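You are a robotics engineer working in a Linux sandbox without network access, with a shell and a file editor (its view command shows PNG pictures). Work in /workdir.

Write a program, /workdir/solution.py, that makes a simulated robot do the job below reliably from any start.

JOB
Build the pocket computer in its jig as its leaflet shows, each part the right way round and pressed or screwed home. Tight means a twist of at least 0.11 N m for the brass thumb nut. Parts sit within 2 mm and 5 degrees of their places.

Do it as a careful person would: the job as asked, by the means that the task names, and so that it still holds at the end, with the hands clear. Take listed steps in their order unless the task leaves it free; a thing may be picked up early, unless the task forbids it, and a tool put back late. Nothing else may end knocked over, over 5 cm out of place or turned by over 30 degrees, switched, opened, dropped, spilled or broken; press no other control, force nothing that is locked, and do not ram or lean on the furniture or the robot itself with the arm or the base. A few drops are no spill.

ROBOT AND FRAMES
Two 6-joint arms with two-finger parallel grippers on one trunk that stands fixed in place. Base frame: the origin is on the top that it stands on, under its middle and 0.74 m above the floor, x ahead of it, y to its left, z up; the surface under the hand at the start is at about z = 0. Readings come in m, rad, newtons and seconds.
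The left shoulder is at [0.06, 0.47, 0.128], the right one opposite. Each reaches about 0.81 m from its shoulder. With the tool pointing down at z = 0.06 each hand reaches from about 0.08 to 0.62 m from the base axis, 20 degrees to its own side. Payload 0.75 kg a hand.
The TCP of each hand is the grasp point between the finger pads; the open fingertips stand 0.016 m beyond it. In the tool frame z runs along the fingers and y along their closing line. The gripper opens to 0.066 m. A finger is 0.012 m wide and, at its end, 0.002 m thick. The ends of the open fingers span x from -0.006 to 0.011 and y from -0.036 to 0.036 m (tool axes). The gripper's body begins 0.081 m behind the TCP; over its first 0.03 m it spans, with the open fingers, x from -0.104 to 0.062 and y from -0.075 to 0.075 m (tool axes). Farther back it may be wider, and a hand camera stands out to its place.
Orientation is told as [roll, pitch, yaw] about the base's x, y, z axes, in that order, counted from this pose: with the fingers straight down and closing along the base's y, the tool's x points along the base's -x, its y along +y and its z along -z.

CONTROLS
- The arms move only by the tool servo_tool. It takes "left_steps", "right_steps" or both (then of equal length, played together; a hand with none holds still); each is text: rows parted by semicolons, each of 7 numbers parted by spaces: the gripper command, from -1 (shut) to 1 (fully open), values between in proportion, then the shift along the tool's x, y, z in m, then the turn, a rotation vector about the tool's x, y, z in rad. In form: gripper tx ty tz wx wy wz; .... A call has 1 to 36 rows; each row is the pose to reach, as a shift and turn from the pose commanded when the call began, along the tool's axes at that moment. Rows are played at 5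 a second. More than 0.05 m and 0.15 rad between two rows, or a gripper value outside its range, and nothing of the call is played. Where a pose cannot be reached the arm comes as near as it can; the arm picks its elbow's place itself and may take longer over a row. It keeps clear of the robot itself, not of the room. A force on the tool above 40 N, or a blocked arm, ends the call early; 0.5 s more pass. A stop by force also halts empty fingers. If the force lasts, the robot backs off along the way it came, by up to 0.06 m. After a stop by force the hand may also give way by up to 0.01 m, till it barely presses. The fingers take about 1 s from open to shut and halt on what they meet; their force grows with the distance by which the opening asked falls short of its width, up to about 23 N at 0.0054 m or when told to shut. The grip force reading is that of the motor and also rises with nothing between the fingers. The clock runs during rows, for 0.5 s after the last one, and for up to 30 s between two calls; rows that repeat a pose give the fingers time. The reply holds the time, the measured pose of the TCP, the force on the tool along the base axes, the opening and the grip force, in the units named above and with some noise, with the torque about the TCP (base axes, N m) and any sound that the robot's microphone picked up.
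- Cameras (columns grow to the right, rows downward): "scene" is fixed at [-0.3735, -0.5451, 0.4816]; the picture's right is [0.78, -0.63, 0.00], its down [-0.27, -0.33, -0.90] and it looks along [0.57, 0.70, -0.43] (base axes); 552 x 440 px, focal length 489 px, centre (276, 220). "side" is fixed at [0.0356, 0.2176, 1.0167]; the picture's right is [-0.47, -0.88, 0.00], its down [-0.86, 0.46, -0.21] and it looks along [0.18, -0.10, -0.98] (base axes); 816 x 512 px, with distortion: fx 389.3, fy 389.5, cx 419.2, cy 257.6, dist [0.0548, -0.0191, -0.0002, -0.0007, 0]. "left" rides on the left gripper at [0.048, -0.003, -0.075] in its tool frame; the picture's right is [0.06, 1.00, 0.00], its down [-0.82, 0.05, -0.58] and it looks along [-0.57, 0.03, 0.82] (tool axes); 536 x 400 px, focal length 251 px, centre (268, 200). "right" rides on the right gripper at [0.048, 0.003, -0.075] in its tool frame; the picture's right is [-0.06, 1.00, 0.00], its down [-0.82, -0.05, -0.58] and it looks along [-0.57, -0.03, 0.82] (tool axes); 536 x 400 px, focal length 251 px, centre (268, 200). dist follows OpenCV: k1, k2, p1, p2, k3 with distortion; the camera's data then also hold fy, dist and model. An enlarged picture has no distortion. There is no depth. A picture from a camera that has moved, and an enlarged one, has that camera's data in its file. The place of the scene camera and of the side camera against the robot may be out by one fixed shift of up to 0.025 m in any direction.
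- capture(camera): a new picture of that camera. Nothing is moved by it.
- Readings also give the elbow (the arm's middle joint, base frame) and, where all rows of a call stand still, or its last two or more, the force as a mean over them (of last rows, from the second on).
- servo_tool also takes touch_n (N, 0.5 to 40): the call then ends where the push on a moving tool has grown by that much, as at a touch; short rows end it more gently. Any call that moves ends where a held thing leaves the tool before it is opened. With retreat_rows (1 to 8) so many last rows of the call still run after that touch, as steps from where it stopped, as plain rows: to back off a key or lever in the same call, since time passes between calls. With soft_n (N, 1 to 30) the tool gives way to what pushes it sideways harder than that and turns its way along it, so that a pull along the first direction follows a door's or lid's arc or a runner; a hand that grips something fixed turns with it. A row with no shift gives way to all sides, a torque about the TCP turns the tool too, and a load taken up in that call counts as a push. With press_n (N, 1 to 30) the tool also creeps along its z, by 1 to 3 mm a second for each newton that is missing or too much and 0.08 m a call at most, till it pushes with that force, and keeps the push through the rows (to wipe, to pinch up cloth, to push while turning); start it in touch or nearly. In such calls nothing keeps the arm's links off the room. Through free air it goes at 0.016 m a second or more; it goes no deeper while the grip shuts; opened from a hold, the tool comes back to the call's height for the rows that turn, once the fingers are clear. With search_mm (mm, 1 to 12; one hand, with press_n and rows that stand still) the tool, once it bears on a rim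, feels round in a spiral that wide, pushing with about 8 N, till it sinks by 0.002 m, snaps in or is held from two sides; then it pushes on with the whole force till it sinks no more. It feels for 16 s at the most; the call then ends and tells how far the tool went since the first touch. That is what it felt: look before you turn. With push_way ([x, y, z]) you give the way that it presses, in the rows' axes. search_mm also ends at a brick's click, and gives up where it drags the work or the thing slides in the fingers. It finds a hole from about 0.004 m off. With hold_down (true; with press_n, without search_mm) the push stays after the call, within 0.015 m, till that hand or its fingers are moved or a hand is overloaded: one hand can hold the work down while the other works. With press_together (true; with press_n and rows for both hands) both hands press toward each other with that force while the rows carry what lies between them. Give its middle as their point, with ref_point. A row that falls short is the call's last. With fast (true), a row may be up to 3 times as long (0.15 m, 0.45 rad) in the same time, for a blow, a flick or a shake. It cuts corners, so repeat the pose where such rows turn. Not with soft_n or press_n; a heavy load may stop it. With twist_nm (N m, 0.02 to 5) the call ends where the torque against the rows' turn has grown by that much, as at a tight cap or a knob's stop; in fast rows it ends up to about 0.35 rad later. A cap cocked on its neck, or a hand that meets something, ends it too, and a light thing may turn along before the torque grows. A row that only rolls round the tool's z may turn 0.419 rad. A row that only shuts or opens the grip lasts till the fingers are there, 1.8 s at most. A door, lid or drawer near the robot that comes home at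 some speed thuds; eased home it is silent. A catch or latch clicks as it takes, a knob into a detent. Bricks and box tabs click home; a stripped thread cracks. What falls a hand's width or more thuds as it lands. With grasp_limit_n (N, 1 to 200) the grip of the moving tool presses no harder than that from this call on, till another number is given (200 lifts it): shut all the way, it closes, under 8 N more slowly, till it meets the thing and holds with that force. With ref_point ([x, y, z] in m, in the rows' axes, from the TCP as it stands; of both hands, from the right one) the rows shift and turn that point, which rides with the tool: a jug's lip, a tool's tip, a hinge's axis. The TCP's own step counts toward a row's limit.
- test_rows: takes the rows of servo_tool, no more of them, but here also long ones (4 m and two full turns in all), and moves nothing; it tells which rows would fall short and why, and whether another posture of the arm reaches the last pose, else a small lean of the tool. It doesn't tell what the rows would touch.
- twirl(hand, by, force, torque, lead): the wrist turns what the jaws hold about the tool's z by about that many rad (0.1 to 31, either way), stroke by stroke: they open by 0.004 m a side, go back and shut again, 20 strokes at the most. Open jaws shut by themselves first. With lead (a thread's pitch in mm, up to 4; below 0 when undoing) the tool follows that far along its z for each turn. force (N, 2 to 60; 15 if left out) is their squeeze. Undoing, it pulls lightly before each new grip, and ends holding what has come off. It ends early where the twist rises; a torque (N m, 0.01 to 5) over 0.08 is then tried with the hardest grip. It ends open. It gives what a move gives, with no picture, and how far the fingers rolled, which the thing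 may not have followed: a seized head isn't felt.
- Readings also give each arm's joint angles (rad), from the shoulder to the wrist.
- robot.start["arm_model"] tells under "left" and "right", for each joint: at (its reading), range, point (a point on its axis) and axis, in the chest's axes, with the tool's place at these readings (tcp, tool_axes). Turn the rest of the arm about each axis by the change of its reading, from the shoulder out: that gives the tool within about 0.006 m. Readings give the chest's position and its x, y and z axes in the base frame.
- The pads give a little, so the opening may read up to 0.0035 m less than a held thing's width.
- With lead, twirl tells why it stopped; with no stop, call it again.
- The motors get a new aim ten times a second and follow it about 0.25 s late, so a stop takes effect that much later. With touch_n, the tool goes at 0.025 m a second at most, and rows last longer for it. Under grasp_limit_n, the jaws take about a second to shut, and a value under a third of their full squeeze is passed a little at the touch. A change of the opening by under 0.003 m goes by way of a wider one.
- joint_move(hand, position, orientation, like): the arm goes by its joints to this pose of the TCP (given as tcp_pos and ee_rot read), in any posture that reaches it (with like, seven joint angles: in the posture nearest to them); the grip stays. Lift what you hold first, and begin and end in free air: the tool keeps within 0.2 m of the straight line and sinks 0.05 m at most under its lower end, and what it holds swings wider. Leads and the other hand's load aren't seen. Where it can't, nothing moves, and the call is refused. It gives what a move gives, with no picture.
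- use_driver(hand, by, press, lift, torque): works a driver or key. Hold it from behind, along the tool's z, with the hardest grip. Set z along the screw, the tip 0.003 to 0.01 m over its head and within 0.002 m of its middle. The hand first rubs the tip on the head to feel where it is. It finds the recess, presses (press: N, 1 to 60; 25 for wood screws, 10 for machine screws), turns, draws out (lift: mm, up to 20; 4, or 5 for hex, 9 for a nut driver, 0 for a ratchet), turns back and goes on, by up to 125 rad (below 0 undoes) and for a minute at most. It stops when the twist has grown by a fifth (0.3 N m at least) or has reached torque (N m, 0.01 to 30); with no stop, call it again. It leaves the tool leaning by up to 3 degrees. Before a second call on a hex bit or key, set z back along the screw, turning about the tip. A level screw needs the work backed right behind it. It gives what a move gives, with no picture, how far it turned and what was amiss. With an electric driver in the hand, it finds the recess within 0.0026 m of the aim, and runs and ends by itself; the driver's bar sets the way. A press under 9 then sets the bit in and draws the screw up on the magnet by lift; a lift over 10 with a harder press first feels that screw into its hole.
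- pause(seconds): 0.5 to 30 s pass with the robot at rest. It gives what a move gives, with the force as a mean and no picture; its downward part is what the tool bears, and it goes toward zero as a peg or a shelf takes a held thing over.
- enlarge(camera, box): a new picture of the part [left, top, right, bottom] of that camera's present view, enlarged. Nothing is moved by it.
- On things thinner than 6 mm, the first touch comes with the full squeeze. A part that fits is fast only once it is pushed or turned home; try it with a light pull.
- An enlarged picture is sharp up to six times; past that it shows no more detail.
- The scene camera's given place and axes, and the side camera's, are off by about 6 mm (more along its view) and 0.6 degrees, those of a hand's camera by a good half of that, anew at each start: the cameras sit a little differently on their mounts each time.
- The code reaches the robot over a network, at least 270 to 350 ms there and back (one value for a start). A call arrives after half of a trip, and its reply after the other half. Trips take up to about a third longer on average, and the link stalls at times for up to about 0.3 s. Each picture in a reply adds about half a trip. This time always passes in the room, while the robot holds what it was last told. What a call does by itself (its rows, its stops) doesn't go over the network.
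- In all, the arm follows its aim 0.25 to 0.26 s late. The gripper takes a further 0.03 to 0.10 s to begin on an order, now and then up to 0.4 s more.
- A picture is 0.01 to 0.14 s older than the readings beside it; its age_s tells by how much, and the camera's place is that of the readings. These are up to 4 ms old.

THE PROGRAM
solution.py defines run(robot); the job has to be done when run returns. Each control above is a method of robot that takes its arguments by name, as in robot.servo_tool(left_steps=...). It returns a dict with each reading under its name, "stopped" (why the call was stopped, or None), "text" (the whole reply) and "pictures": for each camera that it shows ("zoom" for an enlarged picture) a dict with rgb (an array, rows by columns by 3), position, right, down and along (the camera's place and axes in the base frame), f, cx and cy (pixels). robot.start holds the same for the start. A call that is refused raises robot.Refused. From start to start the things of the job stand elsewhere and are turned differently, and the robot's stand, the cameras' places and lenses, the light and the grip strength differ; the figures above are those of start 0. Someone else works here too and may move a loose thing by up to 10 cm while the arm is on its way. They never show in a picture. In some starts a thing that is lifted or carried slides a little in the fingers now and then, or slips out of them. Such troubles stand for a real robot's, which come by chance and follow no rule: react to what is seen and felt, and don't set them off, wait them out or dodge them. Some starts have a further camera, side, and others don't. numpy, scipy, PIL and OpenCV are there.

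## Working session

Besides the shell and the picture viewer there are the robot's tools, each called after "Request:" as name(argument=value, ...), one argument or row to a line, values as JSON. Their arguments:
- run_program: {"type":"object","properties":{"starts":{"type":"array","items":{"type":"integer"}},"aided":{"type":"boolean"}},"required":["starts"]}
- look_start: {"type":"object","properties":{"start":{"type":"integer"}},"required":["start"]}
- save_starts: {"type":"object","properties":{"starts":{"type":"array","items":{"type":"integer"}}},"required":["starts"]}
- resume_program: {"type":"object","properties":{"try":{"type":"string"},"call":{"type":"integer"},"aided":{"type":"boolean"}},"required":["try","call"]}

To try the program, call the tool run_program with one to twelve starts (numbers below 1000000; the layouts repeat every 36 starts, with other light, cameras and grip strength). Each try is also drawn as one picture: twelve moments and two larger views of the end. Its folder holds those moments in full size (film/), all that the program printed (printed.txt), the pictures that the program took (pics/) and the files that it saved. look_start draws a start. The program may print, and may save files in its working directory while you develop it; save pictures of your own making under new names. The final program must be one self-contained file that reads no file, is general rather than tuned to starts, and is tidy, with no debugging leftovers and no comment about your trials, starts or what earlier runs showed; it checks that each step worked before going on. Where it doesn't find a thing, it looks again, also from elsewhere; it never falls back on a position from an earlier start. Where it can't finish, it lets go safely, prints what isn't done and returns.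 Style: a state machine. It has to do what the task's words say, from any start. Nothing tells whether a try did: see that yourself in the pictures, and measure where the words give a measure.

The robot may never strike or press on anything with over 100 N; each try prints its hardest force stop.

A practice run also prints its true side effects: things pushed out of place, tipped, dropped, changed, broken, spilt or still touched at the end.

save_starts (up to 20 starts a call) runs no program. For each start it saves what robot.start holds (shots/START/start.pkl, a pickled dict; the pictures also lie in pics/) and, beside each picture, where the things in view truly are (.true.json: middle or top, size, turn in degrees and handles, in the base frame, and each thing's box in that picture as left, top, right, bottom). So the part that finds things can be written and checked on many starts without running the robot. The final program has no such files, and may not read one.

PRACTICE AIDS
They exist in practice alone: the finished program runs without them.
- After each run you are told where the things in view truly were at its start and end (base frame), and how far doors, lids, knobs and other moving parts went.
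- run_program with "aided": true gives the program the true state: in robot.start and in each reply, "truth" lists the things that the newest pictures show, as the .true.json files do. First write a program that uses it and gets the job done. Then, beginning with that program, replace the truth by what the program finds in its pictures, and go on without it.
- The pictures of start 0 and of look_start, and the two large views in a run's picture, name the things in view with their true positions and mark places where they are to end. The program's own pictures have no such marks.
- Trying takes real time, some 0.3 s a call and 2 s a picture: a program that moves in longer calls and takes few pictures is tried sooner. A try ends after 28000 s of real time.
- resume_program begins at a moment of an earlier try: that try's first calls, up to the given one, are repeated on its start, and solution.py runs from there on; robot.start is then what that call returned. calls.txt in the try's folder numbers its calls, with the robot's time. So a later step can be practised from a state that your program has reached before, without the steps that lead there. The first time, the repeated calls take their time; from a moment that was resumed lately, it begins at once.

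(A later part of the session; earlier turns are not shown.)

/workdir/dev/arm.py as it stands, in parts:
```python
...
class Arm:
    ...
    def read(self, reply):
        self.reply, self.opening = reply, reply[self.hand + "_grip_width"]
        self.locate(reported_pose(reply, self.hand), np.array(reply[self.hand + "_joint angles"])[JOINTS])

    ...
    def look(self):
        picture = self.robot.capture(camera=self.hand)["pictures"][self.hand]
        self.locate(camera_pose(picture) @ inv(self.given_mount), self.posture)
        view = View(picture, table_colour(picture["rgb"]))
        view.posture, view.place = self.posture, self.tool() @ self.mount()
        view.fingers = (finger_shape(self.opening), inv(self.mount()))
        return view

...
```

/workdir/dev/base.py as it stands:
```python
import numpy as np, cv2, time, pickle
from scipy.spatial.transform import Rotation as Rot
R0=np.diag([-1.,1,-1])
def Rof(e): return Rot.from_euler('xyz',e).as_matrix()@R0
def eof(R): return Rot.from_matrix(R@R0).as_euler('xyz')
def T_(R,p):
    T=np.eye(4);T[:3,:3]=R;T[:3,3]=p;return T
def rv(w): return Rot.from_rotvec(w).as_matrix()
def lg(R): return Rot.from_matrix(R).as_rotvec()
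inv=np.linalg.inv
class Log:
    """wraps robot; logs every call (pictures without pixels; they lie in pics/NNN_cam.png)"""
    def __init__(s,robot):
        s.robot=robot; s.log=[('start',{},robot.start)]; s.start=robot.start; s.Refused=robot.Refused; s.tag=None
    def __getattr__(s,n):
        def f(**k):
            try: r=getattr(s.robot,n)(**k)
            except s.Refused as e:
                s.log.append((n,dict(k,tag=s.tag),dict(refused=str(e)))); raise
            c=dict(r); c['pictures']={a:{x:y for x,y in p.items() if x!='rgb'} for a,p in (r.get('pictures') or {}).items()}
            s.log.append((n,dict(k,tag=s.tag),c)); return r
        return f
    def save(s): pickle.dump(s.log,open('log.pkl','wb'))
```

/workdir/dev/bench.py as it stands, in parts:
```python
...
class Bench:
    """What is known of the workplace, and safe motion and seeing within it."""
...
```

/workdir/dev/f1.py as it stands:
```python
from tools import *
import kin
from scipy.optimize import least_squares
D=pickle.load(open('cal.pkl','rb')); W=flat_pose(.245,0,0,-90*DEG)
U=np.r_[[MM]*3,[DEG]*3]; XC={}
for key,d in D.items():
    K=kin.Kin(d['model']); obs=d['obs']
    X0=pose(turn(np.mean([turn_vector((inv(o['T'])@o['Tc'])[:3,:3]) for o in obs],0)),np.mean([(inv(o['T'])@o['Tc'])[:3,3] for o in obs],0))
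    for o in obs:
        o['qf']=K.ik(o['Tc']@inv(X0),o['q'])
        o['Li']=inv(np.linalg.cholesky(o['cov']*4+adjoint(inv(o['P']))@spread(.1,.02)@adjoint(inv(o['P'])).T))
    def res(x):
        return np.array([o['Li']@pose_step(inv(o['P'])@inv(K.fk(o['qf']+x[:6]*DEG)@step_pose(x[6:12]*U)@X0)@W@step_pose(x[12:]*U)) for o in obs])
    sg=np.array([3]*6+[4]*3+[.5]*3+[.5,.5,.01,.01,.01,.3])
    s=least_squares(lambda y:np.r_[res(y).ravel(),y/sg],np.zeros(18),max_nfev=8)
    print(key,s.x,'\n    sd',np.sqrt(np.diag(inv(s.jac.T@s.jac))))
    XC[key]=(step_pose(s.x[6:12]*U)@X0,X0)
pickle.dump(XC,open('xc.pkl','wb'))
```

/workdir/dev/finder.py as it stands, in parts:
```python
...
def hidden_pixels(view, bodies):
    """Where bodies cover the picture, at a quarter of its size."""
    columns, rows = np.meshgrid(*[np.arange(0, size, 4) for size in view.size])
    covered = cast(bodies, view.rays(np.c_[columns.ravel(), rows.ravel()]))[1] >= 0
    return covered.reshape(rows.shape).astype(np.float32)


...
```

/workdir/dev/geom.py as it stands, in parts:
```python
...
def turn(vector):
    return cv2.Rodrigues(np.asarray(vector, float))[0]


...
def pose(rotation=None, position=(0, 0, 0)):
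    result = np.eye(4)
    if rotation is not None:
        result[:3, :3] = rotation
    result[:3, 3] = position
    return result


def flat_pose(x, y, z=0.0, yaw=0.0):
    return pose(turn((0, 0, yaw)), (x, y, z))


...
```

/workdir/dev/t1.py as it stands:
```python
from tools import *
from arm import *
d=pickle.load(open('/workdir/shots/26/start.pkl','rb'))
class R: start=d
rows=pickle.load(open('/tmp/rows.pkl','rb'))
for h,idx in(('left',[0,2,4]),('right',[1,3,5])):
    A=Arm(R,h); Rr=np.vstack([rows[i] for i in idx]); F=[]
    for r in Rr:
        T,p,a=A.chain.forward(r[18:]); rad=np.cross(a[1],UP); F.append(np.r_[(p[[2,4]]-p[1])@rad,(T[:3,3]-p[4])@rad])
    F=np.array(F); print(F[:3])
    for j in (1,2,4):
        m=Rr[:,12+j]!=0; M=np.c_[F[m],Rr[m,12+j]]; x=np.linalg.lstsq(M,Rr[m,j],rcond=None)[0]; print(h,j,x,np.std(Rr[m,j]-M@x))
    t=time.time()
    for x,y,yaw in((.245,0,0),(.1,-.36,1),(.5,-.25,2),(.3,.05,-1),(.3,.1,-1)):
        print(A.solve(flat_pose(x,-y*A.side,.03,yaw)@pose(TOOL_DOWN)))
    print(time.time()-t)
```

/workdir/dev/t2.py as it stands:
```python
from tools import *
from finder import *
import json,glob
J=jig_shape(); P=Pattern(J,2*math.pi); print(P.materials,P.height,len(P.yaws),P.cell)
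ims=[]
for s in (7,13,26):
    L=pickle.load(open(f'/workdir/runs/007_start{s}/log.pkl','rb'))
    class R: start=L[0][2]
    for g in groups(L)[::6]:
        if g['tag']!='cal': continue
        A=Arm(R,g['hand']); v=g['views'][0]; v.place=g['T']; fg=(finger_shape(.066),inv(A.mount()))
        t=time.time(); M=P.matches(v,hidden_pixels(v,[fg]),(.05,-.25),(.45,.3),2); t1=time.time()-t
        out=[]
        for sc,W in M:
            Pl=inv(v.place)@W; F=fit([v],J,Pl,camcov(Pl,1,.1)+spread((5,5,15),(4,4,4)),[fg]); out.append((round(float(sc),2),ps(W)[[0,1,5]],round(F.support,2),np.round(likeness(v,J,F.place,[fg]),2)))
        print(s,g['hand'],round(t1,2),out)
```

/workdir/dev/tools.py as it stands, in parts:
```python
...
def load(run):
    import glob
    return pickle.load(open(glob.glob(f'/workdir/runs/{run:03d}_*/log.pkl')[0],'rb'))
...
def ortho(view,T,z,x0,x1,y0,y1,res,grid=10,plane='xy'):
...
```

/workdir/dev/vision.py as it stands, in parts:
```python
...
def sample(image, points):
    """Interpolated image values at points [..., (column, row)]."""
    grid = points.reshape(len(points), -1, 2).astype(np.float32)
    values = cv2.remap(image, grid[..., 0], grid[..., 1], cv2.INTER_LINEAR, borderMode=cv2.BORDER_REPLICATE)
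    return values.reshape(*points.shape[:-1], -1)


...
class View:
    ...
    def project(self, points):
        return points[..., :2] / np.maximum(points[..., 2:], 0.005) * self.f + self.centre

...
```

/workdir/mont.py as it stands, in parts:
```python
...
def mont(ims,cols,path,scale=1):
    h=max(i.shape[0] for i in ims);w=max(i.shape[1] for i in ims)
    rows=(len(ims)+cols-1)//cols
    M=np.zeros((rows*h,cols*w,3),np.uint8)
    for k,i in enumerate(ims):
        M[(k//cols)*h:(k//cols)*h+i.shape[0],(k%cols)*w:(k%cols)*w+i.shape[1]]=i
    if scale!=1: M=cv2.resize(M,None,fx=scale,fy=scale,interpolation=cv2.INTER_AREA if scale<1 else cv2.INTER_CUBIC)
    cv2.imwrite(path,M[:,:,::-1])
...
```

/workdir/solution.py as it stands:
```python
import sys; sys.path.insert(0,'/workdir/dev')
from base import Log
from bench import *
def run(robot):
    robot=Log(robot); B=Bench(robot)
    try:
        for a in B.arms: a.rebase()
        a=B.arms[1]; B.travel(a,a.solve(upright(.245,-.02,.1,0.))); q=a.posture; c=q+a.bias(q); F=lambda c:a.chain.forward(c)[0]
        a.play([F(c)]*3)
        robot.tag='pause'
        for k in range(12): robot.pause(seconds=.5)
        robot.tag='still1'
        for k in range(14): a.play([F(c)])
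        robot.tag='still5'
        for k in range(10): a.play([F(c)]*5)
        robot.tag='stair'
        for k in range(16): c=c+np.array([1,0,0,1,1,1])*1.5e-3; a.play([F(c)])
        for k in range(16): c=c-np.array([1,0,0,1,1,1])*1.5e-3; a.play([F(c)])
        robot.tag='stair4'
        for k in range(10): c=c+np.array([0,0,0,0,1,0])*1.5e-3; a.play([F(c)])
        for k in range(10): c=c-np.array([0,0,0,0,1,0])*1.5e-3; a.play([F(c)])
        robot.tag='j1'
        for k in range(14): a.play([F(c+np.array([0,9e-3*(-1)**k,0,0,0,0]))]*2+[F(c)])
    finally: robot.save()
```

```bash
cd /workdir; cat runs/008_start0/solution.py; python - <<'E'
import pickle
L=pickle.load(open('runs/008_start0/log.pkl','rb'))
for i,(n,k,r) in enumerate(L):
    if n=='capture': print(i,k,r['pictures'][k['camera']].keys(),[t['name'] for t in r['truth']] if 'truth' in r else None)
print(L[0][2]['truth'][0]); print(pickle.load(open('runs/008_start0/cal.pkl','rb')))
E
cat runs/008_start0/out.txt | head -50
```

```text
import sys; sys.path.insert(0,'/workdir/dev')
from base import Log
from bench import *
import pickle,time
np.set_printoptions(precision=2,suppress=True,linewidth=170)
def run(robot):
    robot=Log(robot); t0=time.time(); out=open('out.txt','w'); U=np.r_[[MM]*3,[DEG]*3]
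    B=Bench(robot); S=[]; F=[]
    try:
        for a in B.arms: a.rebase()
        for a in B.arms:
            B.learn_arm(a); print(a.hand,a.errors/np.r_[[DEG]*6,U,[MM]*3],pose_step(B.jig.place)/U,file=out)
            for v in B.survey(a): S.append((a.hand,v.posture,len(robot.log)))
        print(np.array(B.misses)/U,[(round(s[2].support,2)) for s in B.sightings],[round(f.support,2) for a,f in B.finger_fits],file=out)
        print('t',robot.log[-2][2].get('time_s'),time.time()-t0,file=out)
        rng=np.random.default_rng(0); a=B.arms[1]
        for i,(x,y,yaw) in enumerate([(.245,-.02,1.5),(.15,-.28,0),(.35,-.15,-1)]):
            a.dwell=[2,1,0][i]
            T=upright(x,y,.10,yaw); B.travel(a,a.solve(T))
            for k in range(12):
                if k in(4,8): T=pose(None,np.r_[rng.normal(size=2)*1.5*MM,-.004-.016*(k==4)])@T
                m0=apply(T,FINGERTIP)-apply(a.tool(),FINGERTIP); q0=a.posture; q=a.trim(T); a.glide([q])
                print(i,k,'miss',m0/MM,'dq',(q-q0)*1e3,'short',(q-a.posture)*1e3,'tilt',pose_step(inv(a.tool())@T)[3:]/DEG,file=out)
            print(a.slack.T*1e3,file=out)
    finally:
        robot.save(); pickle.dump(dict(errors=[a.errors for a in B.arms],jig=B.jig.place),open('cal.pkl','wb')); out.close()
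5 {'camera': 'left', 'tag': None} dict_keys(['position', 'right', 'down', 'along', 'f', 'cx', 'cy', 'age_s']) ['main board', 'round speaker', 'middle frame', 'processor module', 'copper heat sink', 'lithium cell', 'lithium cell', 'brass thumb nut', 'brass thumb nut', 'screen unit', 'keyboard unit', 'black banana plug', 'yellow banana plug', 'green banana plug', 'red banana plug', 'blue banana plug']
7 {'camera': 'left', 'tag': None} dict_keys(['position', 'right', 'down', 'along', 'f', 'cx', 'cy', 'age_s']) ['main board', 'round speaker', 'middle frame', 'processor module', 'copper heat sink', 'lithium cell', 'lithium cell', 'brass thumb nut', 'brass thumb nut', 'screen unit', 'keyboard unit', 'black banana plug', 'yellow banana plug', 'green banana plug', 'red banana plug', 'blue banana plug']
9 {'camera': 'left', 'tag': None} dict_keys(['position', 'right', 'down', 'along', 'f', 'cx', 'cy', 'age_s']) ['main board', 'round speaker', 'middle frame', 'processor module', 'copper heat sink', 'lithium cell', 'lithium cell', 'brass thumb nut', 'brass thumb nut', 'screen unit', 'keyboard unit', 'back shell', 'black banana plug', 'yellow banana plug', 'green banana plug', 'red banana plug']
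11 {'camera': 'left', 'tag': None} dict_keys(['position', 'right', 'down', 'along', 'f', 'cx', 'cy', 'age_s']) ['main board', 'round speaker', 'middle frame', 'processor module', 'copper heat sink', 'lithium cell', 'lithium cell', 'brass thumb nut', 'brass thumb nut', 'screen unit', 'keyboard unit', 'back shell', 'black banana plug', 'yellow banana plug', 'green banana plug', 'red banana plug']
13 {'camera': 'left', 'tag': None} dict_keys(['position', 'right', 'down', 'along', 'f', 'cx', 'cy', 'age_s']) ['main board', 'round speaker', 'middle frame', 'processor module', 'copper heat sink', 'lithium cell', 'lithium cell', 'brass thumb nut', 'brass thumb nut', 'screen unit', 'keyboard unit', 'back shell', 'black banana plug', 'yellow banana plug', 'green banana plug', 'red banana plug']
15 {'camera': 'left', 'tag': None} dict_keys(['position', 'right', 'down', 'along', 'f', 'cx', 'cy', 'age_s']) ['main board', 'round speaker', 'middle frame', 'processor module', 'copper heat sink', 'lithium cell', 'lithium cell', 'brass thumb nut', 'brass thumb nut', 'screen unit', 'keyboard unit', 'back shell', 'black banana plug', 'yellow banana plug', 'green banana plug', 'red banana plug']
17 {'camera': 'left', 'tag': None} dict_keys(['position', 'right', 'down', 'along', 'f', 'cx', 'cy', 'age_s']) ['main board', 'round speaker', 'middle frame', 'processor module', 'copper heat sink', 'lithium cell', 'lithium cell', 'brass thumb nut', 'brass thumb nut', 'screen unit', 'keyboard unit', 'black banana plug', 'yellow banana plug', 'green banana plug', 'red banana plug', 'blue banana plug']
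19 {'camera': 'left', 'tag': None} dict_keys(['position', 'right', 'down', 'along', 'f', 'cx', 'cy', 'age_s']) ['main board', 'round speaker', 'middle frame', 'processor module', 'copper heat sink', 'lithium cell', 'lithium cell', 'brass thumb nut', 'brass thumb nut', 'screen unit', 'keyboard unit', 'black banana plug', 'yellow banana plug', 'green banana plug', 'red banana plug', 'blue banana plug']
21 {'camera': 'left', 'tag': None} dict_keys(['position', 'right', 'down', 'along', 'f', 'cx', 'cy', 'age_s']) ['main board', 'round speaker', 'middle frame', 'processor module', 'copper heat sink', 'lithium cell', 'lithium cell', 'brass thumb nut', 'brass thumb nut', 'screen unit', 'keyboard unit', 'black banana plug', 'yellow banana plug', 'green banana plug', 'red banana plug', 'blue banana plug']
23 {'camera': 'left', 'tag': None} dict_keys(['position', 'right', 'down', 'along', 'f', 'cx', 'cy', 'age_s']) ['main board', 'round speaker', 'middle frame', 'processor module', 'copper heat sink', 'lithium cell', 'lithium cell', 'brass thumb nut', 'brass thumb nut', 'screen unit', 'keyboard unit', 'black banana plug', 'yellow banana plug', 'green banana plug', 'red banana plug', 'blue banana plug']
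25 {'camera': 'left', 'tag': None} dict_keys(['position', 'right', 'down', 'along', 'f', 'cx', 'cy', 'age_s']) ['main board', 'round speaker', 'middle frame', 'processor module', 'copper heat sink', 'lithium cell', 'lithium cell', 'brass thumb nut', 'brass thumb nut', 'screen unit', 'keyboard unit', 'black banana plug', 'yellow banana plug', 'green banana plug', 'red banana plug', 'blue banana plug']
27 {'camera': 'left', 'tag': None} dict_keys(['position', 'right', 'down', 'along', 'f', 'cx', 'cy', 'age_s']) ['main board', 'round speaker', 'middle frame', 'processor module', 'copper heat sink', 'lithium cell', 'lithium cell', 'brass thumb nut', 'brass thumb nut', 'screen unit', 'keyboard unit', 'black banana plug', 'yellow banana plug', 'green banana plug', 'red banana plug', 'blue banana plug']
30 {'camera': 'right', 'tag': None} dict_keys(['position', 'right', 'down', 'along', 'f', 'cx', 'cy', 'age_s']) ['main board', 'round speaker', 'middle frame', 'processor module', 'copper heat sink', 'lithium cell', 'lithium cell', 'brass thumb nut', 'brass thumb nut', 'screen unit', 'keyboard unit', 'back shell', 'pocket computer leaflet', 'red banana plug', 'scorched board', 'yellow banana plug']
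32 {'camera': 'right', 'tag': None} dict_keys(['position', 'right', 'down', 'along', 'f', 'cx', 'cy', 'age_s']) ['main board', 'round speaker', 'middle frame', 'processor module', 'copper heat sink', 'lithium cell', 'lithium cell', 'brass thumb nut', 'brass thumb nut', 'screen unit', 'keyboard unit', 'back shell', 'pocket computer leaflet', 'red banana plug', 'yellow banana plug', 'black banana plug']
34 {'camera': 'right', 'tag': None} dict_keys(['position', 'right', 'down', 'along', 'f', 'cx', 'cy', 'age_s']) ['main board', 'round speaker', 'middle frame', 'processor module', 'copper heat sink', 'lithium cell', 'lithium cell', 'brass thumb nut', 'brass thumb nut', 'screen unit', 'keyboard unit', 'back shell', 'pocket computer leaflet', 'red banana plug', 'yellow banana plug', 'scorched board']
36 {'camera': 'right', 'tag': None} dict_keys(['position', 'right', 'down', 'along', 'f', 'cx', 'cy', 'age_s']) ['main board', 'round speaker', 'middle frame', 'processor module', 'copper heat sink', 'lithium cell', 'lithium cell', 'brass thumb nut', 'brass thumb nut', 'screen unit', 'keyboard unit', 'back shell', 'pocket computer leaflet', 'red banana plug', 'yellow banana plug', 'black banana plug']
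38 {'camera': 'right', 'tag': None} dict_keys(['position', 'right', 'down', 'along', 'f', 'cx', 'cy', 'age_s']) ['main board', 'round speaker', 'middle frame', 'processor module', 'copper heat sink', 'lithium cell', 'lithium cell', 'brass thumb nut', 'brass thumb nut', 'screen unit', 'keyboard unit', 'back shell', 'pocket computer leaflet', 'scorched board', 'red banana plug']
40 {'camera': 'right', 'tag': None} dict_keys(['position', 'right', 'down', 'along', 'f', 'cx', 'cy', 'age_s']) ['main board', 'round speaker', 'middle frame', 'processor module', 'copper heat sink', 'lithium cell', 'lithium cell', 'brass thumb nut', 'brass thumb nut', 'screen unit', 'keyboard unit', 'back shell', 'pocket computer leaflet', 'red banana plug', 'yellow banana plug', 'scorched board']
42 {'camera': 'right', 'tag': None} dict_keys(['position', 'right', 'down', 'along', 'f', 'cx', 'cy', 'age_s']) ['main board', 'round speaker', 'middle frame', 'processor module', 'copper heat sink', 'lithium cell', 'lithium cell', 'brass thumb nut', 'brass thumb nut', 'screen unit', 'keyboard unit', 'back shell', 'red banana plug', 'yellow banana plug', 'scorched board', 'black banana plug']
44 {'camera': 'right', 'tag': None} dict_keys(['position', 'right', 'down', 'along', 'f', 'cx', 'cy', 'age_s']) ['main board', 'round speaker', 'middle frame', 'processor module', 'copper heat sink', 'lithium cell', 'lithium cell', 'brass thumb nut', 'brass thumb nut', 'screen unit', 'keyboard unit', 'red banana plug', 'back shell', 'yellow banana plug', 'black banana plug', 'blue banana plug']
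46 {'camera': 'right', 'tag': None} dict_keys(['position', 'right', 'down', 'along', 'f', 'cx', 'cy', 'age_s']) ['main board', 'round speaker', 'middle frame', 'processor module', 'copper heat sink', 'lithium cell', 'lithium cell', 'brass thumb nut', 'brass thumb nut', 'screen unit', 'keyboard unit', 'red banana plug', 'yellow banana plug', 'back shell', 'black banana plug', 'blue banana plug']
48 {'camera': 'right', 'tag': None} dict_keys(['position', 'right', 'down', 'along', 'f', 'cx', 'cy', 'age_s']) ['main board', 'round speaker', 'middle frame', 'processor module', 'copper heat sink', 'lithium cell', 'lithium cell', 'brass thumb nut', 'brass thumb nut', 'screen unit', 'keyboard unit', 'yellow banana plug', 'black banana plug', 'red banana plug', 'back shell', 'green banana plug']
50 {'camera': 'right', 'tag': None} dict_keys(['position', 'right', 'down', 'along', 'f', 'cx', 'cy', 'age_s']) ['main board', 'round speaker', 'middle frame', 'processor module', 'copper heat sink', 'lithium cell', 'lithium cell', 'brass thumb nut', 'brass thumb nut', 'screen unit', 'keyboard unit', 'black banana plug', 'back shell', 'yellow banana plug', 'red banana plug', 'pocket computer leaflet']
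52 {'camera': 'right', 'tag': None} dict_keys(['position', 'right', 'down', 'along', 'f', 'cx', 'cy', 'age_s']) ['main board', 'round speaker', 'middle frame', 'processor module', 'copper heat sink', 'lithium cell', 'lithium cell', 'brass thumb nut', 'brass thumb nut', 'screen unit', 'keyboard unit', 'black banana plug', 'back shell', 'yellow banana plug', 'pocket computer leaflet', 'wiring chart']
{'name': 'main board', 'centre': [0.314, -0.174, 0.005], 'size': [0.112, 0.05, 0.009], 'yaw': -98.0, 'tilt': 0, 'foot_top_z': [0.0, 0.009]}
{'errors': [array([ 1.97436028e-03,  1.39862760e-03,  1.65885045e-04, -2.89930520e-02,
       -3.34542923e-04,  1.20017542e-03,  3.25980550e-03, -2.61661845e-03,
        2.91644753e-04, -1.19673354e-03, -6.90336361e-03, -4.49727891e-03,
        5.46156798e-05,  3.32030286e-04,  2.41825751e-04]), array([ 1.46416864e-02, -6.53998851e-03,  8.66957637e-04, -8.41018295e-03,
       -5.14934555e-02,  5.29970697e-02, -1.99282593e-03,  2.31625242e-03,
        2.47153654e-03,  3.72694933e-03, -5.56959473e-03,  5.86802635e-04,
       -5.46156798e-05, -3.32030286e-04, -3.75010867e-04])], 'jig': array([[ 0.00775768,  0.99996991,  0.        ,  0.24745649],
       [-0.99996991,  0.00775768,  0.        ,  0.15279966],
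       [ 0.        ,  0.        ,  1.        ,  0.        ],
       [ 0.        ,  0.        ,  0.        ,  1.        ]])}
left [-0.    0.08  0.01 -1.66 -0.02  0.07  3.26 -2.62  0.29 -0.07 -0.4  -0.26  0.   -0.    0.24] [248.03 152.81   0.     0.     0.   -89.43]
right [ 0.84 -0.37  0.05 -0.48 -2.95  3.04 -1.99  2.32  2.47  0.21 -0.32  0.03 -0.05 -0.33 -0.38] [247.46 152.8    0.     0.     0.   -89.56]
[[ 0.36 -0.02  0.62  0.04 -0.34 -0.07]
 [-0.33 -0.16  0.3   0.05  0.18  0.  ]
 [ 0.14  0.34 -0.02 -0.38 -0.05 -0.  ]
 [ 0.07  0.07  0.08 -0.07  0.1   0.01]
 [-0.43 -0.1  -0.07  0.21 -0.26  0.01]
 [ 0.3  -0.25 -0.02  0.08 -0.01  0.03]
 [-0.26 -0.53  0.08 -0.02 -0.05 -0.02]
 [ 0.05 -0.17  0.34 -0.02 -0.4   0.01]
 [ 0.09 -0.12 -0.36  0.22 -0.04 -0.05]
 [-0.17  0.26  0.08  0.11 -0.14 -0.02]
 [ 0.32  0.3   0.02 -0.02  0.12  0.01]
 [-0.08 -0.07  0.29 -0.09 -0.08 -0.01]
 [-0.05 -0.01  0.04 -0.18 -0.38 -0.06]
 [-0.05  0.04  0.03 -0.15 -0.37  0.03]
 [-0.02  0.02  0.01 -0.13 -0.3   0.04]
 [-0.03  0.06  0.06 -0.13 -0.07  0.06]
 [-0.01  0.04  0.04 -0.1  -0.07  0.05]
 [-0.03  0.07  0.1  -0.07 -0.03  0.09]
 [-0.   -0.   -0.05  0.2  -0.29  0.03]
 [-0.   -0.03  0.01  0.22 -0.28  0.  ]
 [ 0.   -0.02 -0.02  0.16 -0.16  0.  ]
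 [ 0.01 -0.05  0.03  0.12 -0.02 -0.03]
 [ 0.   -0.03  0.    0.09 -0.04 -0.03]
 [-0.01 -0.04  0.04  0.02 -0.05 -0.03]] [0.99, 0.99, 0.98, 0.97, 0.98, 0.99, 1.0, 1.0, 0.96, 0.95, 0.98, 0.91] [0.99, 0.99, 0.93, 0.99, 0.98, 1.0, 0.91, 1.0, 0.88, 1.0, 1.0, 0.99]
t 106.0 104.37978458404541
0 0 miss [0.1  2.19 0.93] dq [ 0.   -2.02  0.    3.61 -9.09 -5.47] short [ 0.43 -0.8   2.19  2.32 -0.31  0.5 ] tilt [0.1  0.46 0.03]
0 1 miss [-0.85 -0.2  -0.26] dq [0.   0.55 0.   3.32 2.28 0.  ] short [-0.33 -2.16 -0.14  2.33 -0.62 -0.28] tilt [0.25 0.17 0.02]
0 2 miss [-0.21  0.38  1.08] dq [ 0.   -2.24  0.    1.57 -0.78  0.  ] short [ 0.36 -1.95  0.43 -0.08  5.37  0.86] tilt [0.22 0.57 0.03]
0 3 miss [-0.61 -1.04  0.83] dq [ 0.   -1.69  0.    0.76  5.88  0.  ] short [-0.31  5.58  0.95 -1.4   0.12 -1.97] tilt [ 0.29  0.74 -0.09]
0 4 miss [  0.4   -0.85 -22.97] dq [  0.    23.69  39.19  -3.2  -52.19  -1.3 ] short [ 0.83 -3.06  4.04 -1.59 -4.87  4.72] tilt [ 0.46 -0.08  0.21]
0 5 miss [0.18 0.65 0.22] dq [ 0.   -0.49  0.    0.31 -2.98  3.53] short [-0.63 -0.24  1.2   2.15  0.87 -4.37] tilt [ 0.27  0.17 -0.18]
0 6 miss [-0.32 -0.43 -0.23] dq [ 0.    0.48  0.    0.68  2.3  -3.32] short [-0.1   0.64 -0.38 -0.61 -0.04 -5.2 ] tilt [ 0.38  0.06 -0.3 ]
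0 7 miss [ 0.21  0.01 -0.2 ] dq [ 0.    0.41  0.   -0.85 -0.5  -5.05] short [ 0.51 -0.98  1.99  2.09 -2.28 -1.26] tilt [ 0.25 -0.06 -0.07]
0 8 miss [ 0.32  0.39 -4.1 ] dq [ 0.    8.45  0.   -0.69 -4.72  0.  ] short [-0.05 -1.83 -1.29  0.52 -1.33  1.54] tilt [ 0.34 -0.52  0.04]
0 9 miss [0.23 0.78 1.25] dq [ 0.   -2.62  0.    0.39 -2.95  0.  ] short [ 0.02  2.57  1.33 -1.58  0.58 -1.28] tilt [ 0.26  0.06 -0.07]
0 10 miss [ 0.03 -0.76 -1.62] dq [ 0.    3.36  0.   -1.53  2.18  0.  ] short [ 0.67  4.17 -1.75  1.29  1.97  1.98] tilt [ 0.13 -0.06  0.05]
0 11 miss [-0.62  0.06 -1.52] dq [0.   3.13 0.   2.86 0.   0.  ] short [-0.39 -5.48  1.33 -2.3  -2.14 -1.39] tilt [ 0.57 -0.48 -0.09]
[[-0.09 -1.66 -0.93  1.23  0.33 -0.65]
 [ 3.85 11.59 10.3   1.    1.69  4.45]]
1 0 miss [ 0.24 -0.19 -0.16] dq [ 0.    0.74  0.   -1.53  0.    1.4 ] short [-0.76 -4.35  0.46  0.01 -0.24  0.13] tilt [-0.18  0.1   0.05]
1 1 miss [ 0.16 -0.02  0.79] dq [ 0.   -3.76  0.   -0.8   0.58  0.  ] short [ 0.75  5.89  1.04 -0.12  1.52  0.17] tilt [0.41 0.42 0.03]
1 2 miss [-0.52 -0.79 -1.52] dq [0.   7.22 0.   0.69 2.92 0.  ] short [-0.92 -3.51 -1.78 -0.07  1.57 -2.25] tilt [-0.29  0.05 -0.06]
1 3 miss [0.37 0.3  1.21] dq [ 0.   -5.81  0.   -1.06 -0.8   0.  ] short [ 3.75 -3.02  1.63 -2.2  -2.6   6.15] tilt [-0.13  0.06  0.05]
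1 4 miss [ -1.07   0.83 -19.82] dq [  0.    34.21  46.52   6.69 -82.38  -1.89] short [-2.06  0.18  3.21  1.95 -4.64 -6.17] tilt [-0.01 -0.15 -0.21]
1 5 miss [ 0.29  0.58 -1.14] dq [ 0.    5.4   0.    0.   -4.62 -3.58] short [-0.74 -1.97  0.83 -2.42 -1.82  5.02] tilt [-0.15 -0.35  0.26]
1 6 miss [ 0.66 -0.05  0.19] dq [ 0.   -0.97  0.   -3.33 -0.74  6.18] short [ 2.34  3.16 -0.03  2.34  0.28  0.59] tilt [-0.01  0.03 -0.03]
1 7 miss [-0.95  0.17 -0.65] dq [ 0.    3.16  0.    4.96  0.   -3.06] short [ 1.43  3.02  0.41 -1.91 -1.37  1.75] tilt [ 0.08 -0.31 -0.04]
1 8 miss [ 1.96  1.3  -4.75] dq [  0.    22.42   0.    -6.42 -15.94   2.46] short [ 1.86  5.16 -0.65 -5.34  6.06 -0.06] tilt [ 0.27 -0.15 -0.26]
```

```bash
cd /workdir/dev; mkdir -p old; mv an1.py c1.py c2.py f1.py f2.py f3.py k?.py m?.py t1.py t2.py ov.py xc.pkl cal.pkl jigfit.pkl old/
cat >> tools.py <<'E'
import glob,os
class Fake:
    def __init__(s,start): s.start=start
def loadrun(d):
    """log with pixels restored"""
    d=glob.glob('/workdir/runs/'+d)[0]
    L=pickle.load(open(d+'/log.pkl','rb'))
    fs=sorted([f for f in glob.glob(d+'/pics/*.png') if not os.path.basename(f).startswith('000')],key=lambda f:int(os.path.basename(f).split('_')[0]))
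    ps_=[p for n,k,r in L[1:] for p in r.get('pictures',{}).values()]
    for p,f in zip(ps_,fs): p['file']=f
    return d,L
def pix(p):
    if 'rgb' not in p: p['rgb']=cv2.imread(p['file'])[:,:,::-1].copy()
    return p
E
cat > d0.py <<'E'
from tools import *
from bench import *
def load8(s):
    d,L=loadrun(f'008_start{s}'); B=Bench(Fake(L[0][2])); c=pickle.load(open(d+'/cal.pkl','rb'))
    for a,e in zip(B.arms,c['errors']): a.errors=e
    B.jig.place=c['jig']; V=[]; truth={}
    for i,(n,k,r) in enumerate(L):
        for t in r.get('truth',[]): truth[(t['name'],tuple(np.round(t['centre'],2)))]=t
        if n in('servo_tool','joint_move'):
            for a in B.arms: a.read(r)
        if n=='capture':
            a=B.arms[k['camera']=='right']
            class R: 
                def capture(s,camera): pix(r['pictures'][camera]); return r
            a.robot=R(); v=a.look(); v.arm=a; V.append(v)
    return B,V,list(truth.values())
if __name__=='__main__':
    B,V,T=load8(int(sys.argv[1]))
    mont([np.clip(v.rgb,0,255).astype(np.uint8) for v in V[6:12]+V[18:24]],3,'/tmp/m.png',.9)
E
python d0.py 21
```

```text
(no output)
```

View /tmp/m.png

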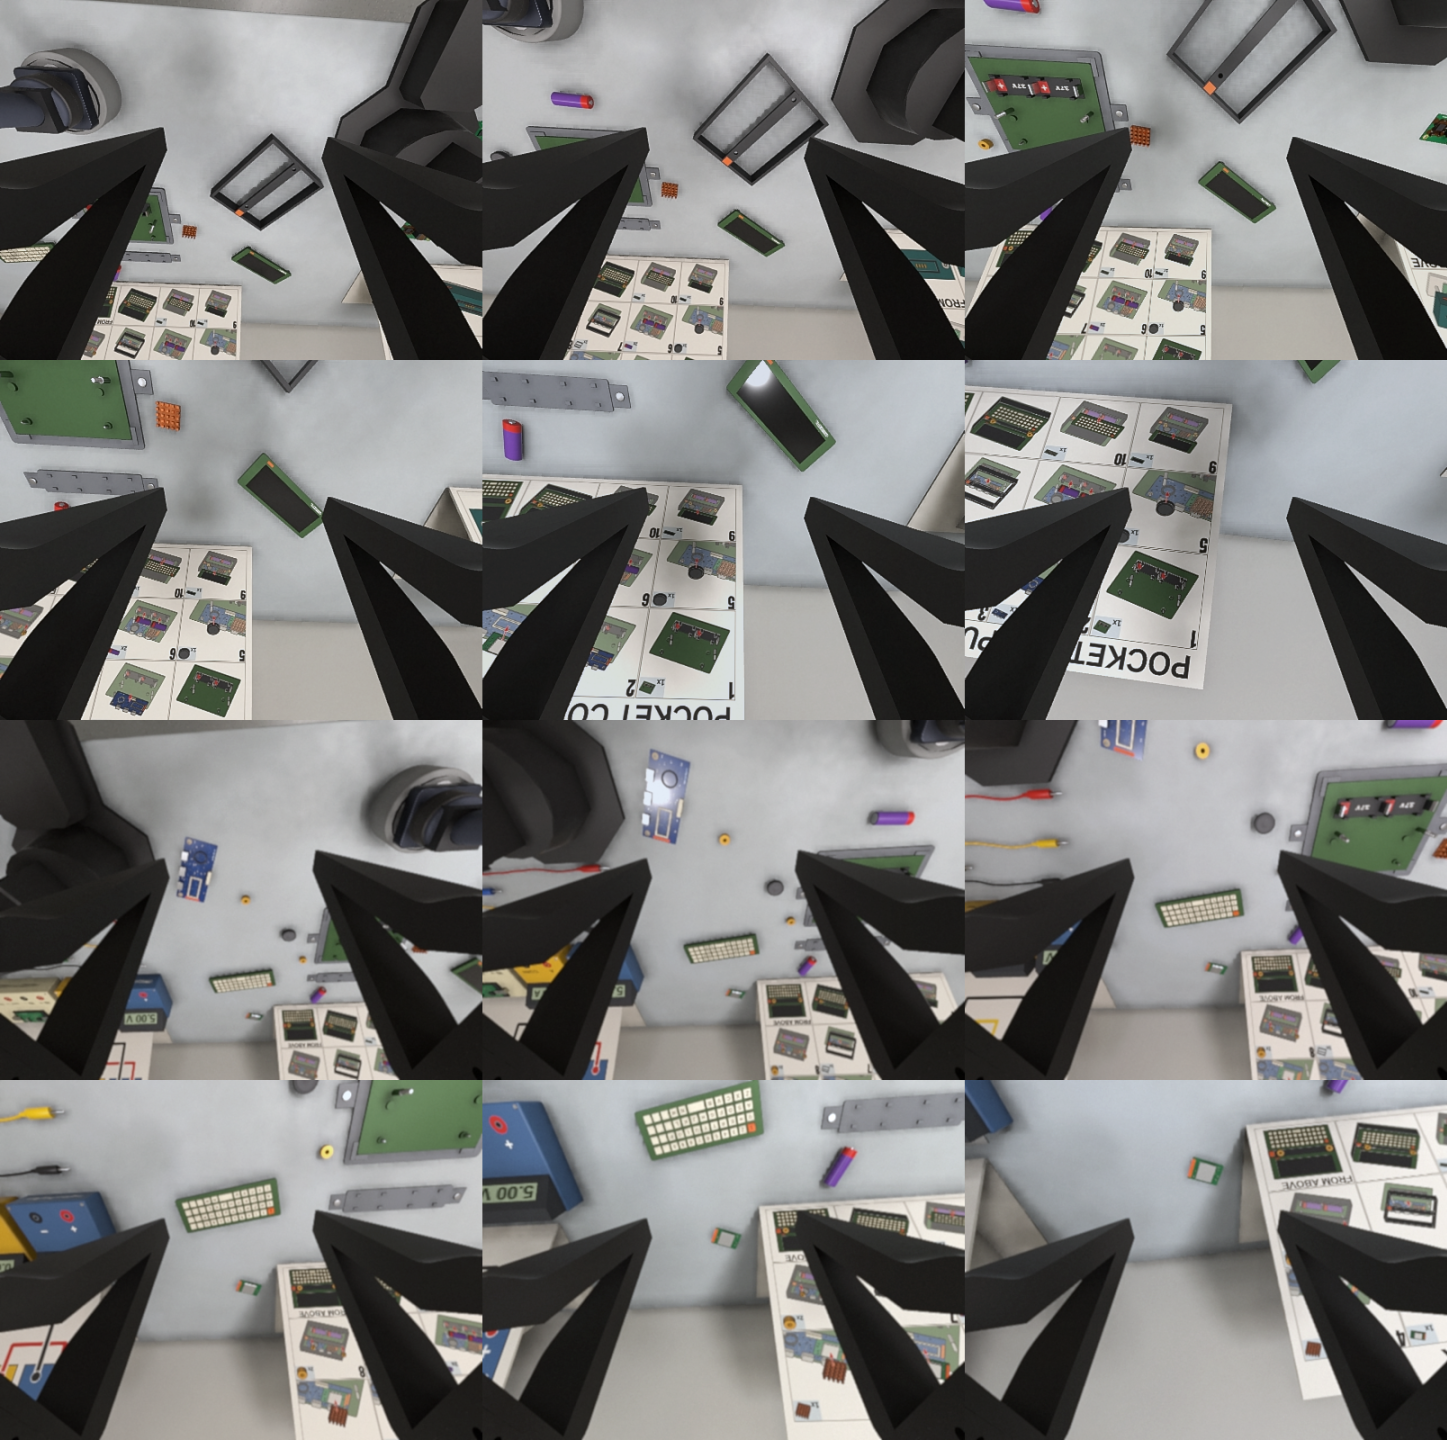

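```bash
cd /workdir/dev; cat > d1.py <<'E'
from d0 import *
ims=[]
for s,k in ((21,10),(1,9),(0,22),(4,10)):
    B,V,T=load8(s); t=[t for t in T if t['name']=='pocket computer leaflet'][0]; print(t,B.jig.place[:2,3],[x['centre'] for x in T if x['name']=='back shell'])
    P=flat_pose(t['centre'][0],t['centre'][1],0,t['yaw']*DEG)@flat_pose(0,-.0965)@pose(turn((60*DEG,0,0)))
    v=V[k]; ims.append(ortho(v,inv(v.place)@P,0,-240,240,-20,320,1.6,grid=50))
mont(ims,2,'/tmp/m.png')
E
python d1.py
```

```text
{'name': 'pocket computer leaflet', 'centre': [0.578, 0.039, 0.133], 'size': [0.42, 0.193, 0.265], 'yaw': -89.0, 'tilt': 0, 'foot_top_z': [0.0, 0.265]} [0.25 0.  ] [[0.245, 0.0, 0.023]]
{'name': 'pocket computer leaflet', 'centre': [0.567, -0.011, 0.133], 'size': [0.42, 0.193, 0.265], 'yaw': -88.0, 'tilt': 0, 'foot_top_z': [0.0, 0.265]} [0.25 0.  ] [[0.245, 0.0, 0.023]]
{'name': 'pocket computer leaflet', 'centre': [0.572, 0.048, 0.133], 'size': [0.42, 0.193, 0.265], 'yaw': -92.0, 'tilt': 0, 'foot_top_z': [0.0, 0.265]} [0.25 0.15] [[0.245, 0.15, 0.023]]
{'name': 'pocket computer leaflet', 'centre': [0.574, 0.002, 0.133], 'size': [0.42, 0.193, 0.265], 'yaw': -89.0, 'tilt': 0, 'foot_top_z': [0.0, 0.265]} [0.24 0.  ] [[0.245, 0.0, 0.023]]
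```

View /tmp/m.png

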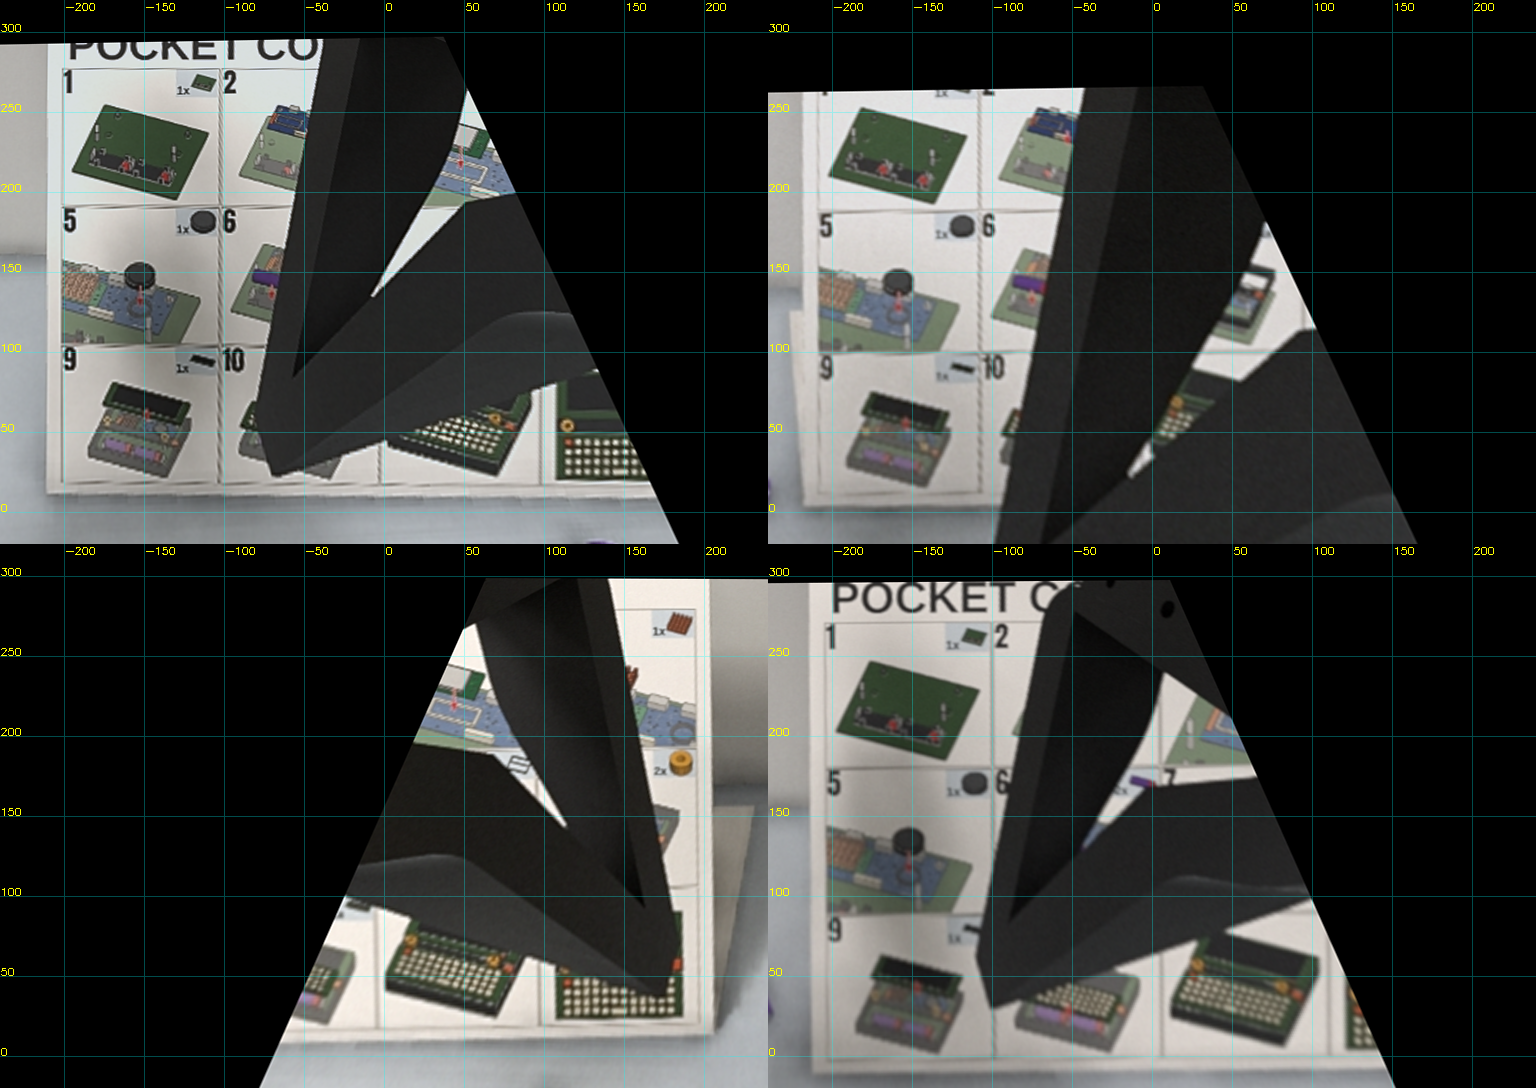

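```bash
cd /workdir/dev; cat > d2.py <<'E'
from d0 import *
def ruling(views, places, lines):
    """How clearly thin dark lines show for each pose. lines: (points, across) in the leaflet's frame"""
    points, across = lines
    total = np.zeros(len(places))
    for view in views:
        grey = np.log(cv2.GaussianBlur(view.image[..., 0], (0, 0), 0.7).clip(1) + 10)
        grey[cv2.resize(view.hidden, view.size, interpolation=cv2.INTER_NEAREST) > 0.5] = 0
        grey[[0,-1]]=0; grey[:,[0,-1]]=0
        seen = inv(view.place) @ places
        left, middle, right = (sample(grey, view.project((points + k * across) @ seen[:, :3, :3].transpose(0, 2, 1) + seen[:, None, :3, 3]))[..., 0] for k in (-1, 0, 1))
        sides = np.minimum(left, right)
        total += (np.clip(sides - middle, 0, 0.04) * (sides > 4.9)).sum(1)
    return total / 0.04
LEAN=np.array([0,.5,.866])
rows=np.array([(x,0,0)+LEAN*h for h in (6,93,180,267) for x in np.linspace(-190,190,20)])*MM
cols=np.array([(x,0,0)+LEAN*h for x in (-201,-100.5,0,100.5,201) for h in np.linspace(15,260,16)])*MM
both=(np.vstack([rows,cols]),np.vstack([np.tile(LEAN,(len(rows),1)),np.tile((1,0,0),(len(cols),1))])*4*MM)
for s in (0,1,4,14,21,30):
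    B,V,T=load8(s); t=[t for t in T if t['name']=='pocket computer leaflet'][0]
    P=flat_pose(t['centre'][0],t['centre'][1],0,t['yaw']*DEG)@flat_pose(0,-.0965)
    V=V[8:12]+V[20:24]
    t0=time.time()
    for v in V: v.hidden=hidden_pixels(v,[v.fingers])
    J=B.jig.place
    G=[(x,yaw) for x in np.arange(.36,.56,.002) for yaw in np.arange(-12,12.1,.75)*DEG]
    pl=np.array([J@flat_pose(0,x-J[0,3],0,yaw) for x,yaw in G])
    sc=ruling(V,pl,(rows,LEAN*4*MM)); b=pl[sc.argmax()]
    far=sc[[abs(g[0]-G[sc.argmax()][0])>.02 for g in G]].max()
    ys=np.arange(-.2,.2,.002); pl=np.array([b@flat_pose(y,0) for y in ys]); s2=ruling(V,pl,both); b=pl[s2.argmax()]
    far2=s2[abs(ys-ys[s2.argmax()])>.02].max()
    pl=np.array([b@flat_pose(x,y,0,a) for x in np.arange(-6,7,2)*MM for y in np.arange(-8,9,2)*MM for a in np.arange(-2,2.1,.5)*DEG]); s3=ruling(V,pl,both); b=pl[s3.argmax()]
    jt=[x['centre'] for x in T if x['name']=='back shell'][0]
    print(s,ps(inv(flat_pose(jt[0],jt[1],0,-90*DEG))@P),ps(inv(J)@b),np.r_[sc.max(),far,s2.max(),far2,s3.max()],time.time()-t0)
E
python d2.py
```

```text
0 [ 98.63 230.56   0.     0.     0.    -2.  ] [ 97.99 227.26   0.     0.     0.    -1.75] [ 51.84  33.45 190.75 165.89 216.91] 0.3751254081726074
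1 [ 14.37 225.56   0.     0.     0.     2.  ] [ 14.   220.33   0.     0.     0.     1.5 ] [ 79.23  35.29 211.7  159.17 211.7 ] 0.3699314594268799
4 [ -0.32 232.51   0.     0.     0.     1.  ] [  0.   227.85   0.     0.     0.     1.  ] [ 76.14  28.88 234.09 178.75 236.4 ] 0.34933042526245117
14 [-51.91 220.03   0.     0.     0.     6.  ] [-52.13 218.9    0.     0.     0.     6.5 ] [ 45.86  26.68 145.88 134.71 171.32] 0.36922788619995117
21 [-37.32 236.51   0.     0.     0.     1.  ] [-36.05 234.15   0.     0.     0.     1.25] [ 85.51  29.54 183.9  157.29 189.87] 0.3603529930114746
30 [-107.37  235.56    0.      0.      0.     -2.  ] [-105.92  230.64    0.      0.      0.     -2.25] [ 45.32  26.65 213.94 189.93 213.94] 0.37248921394348145
```

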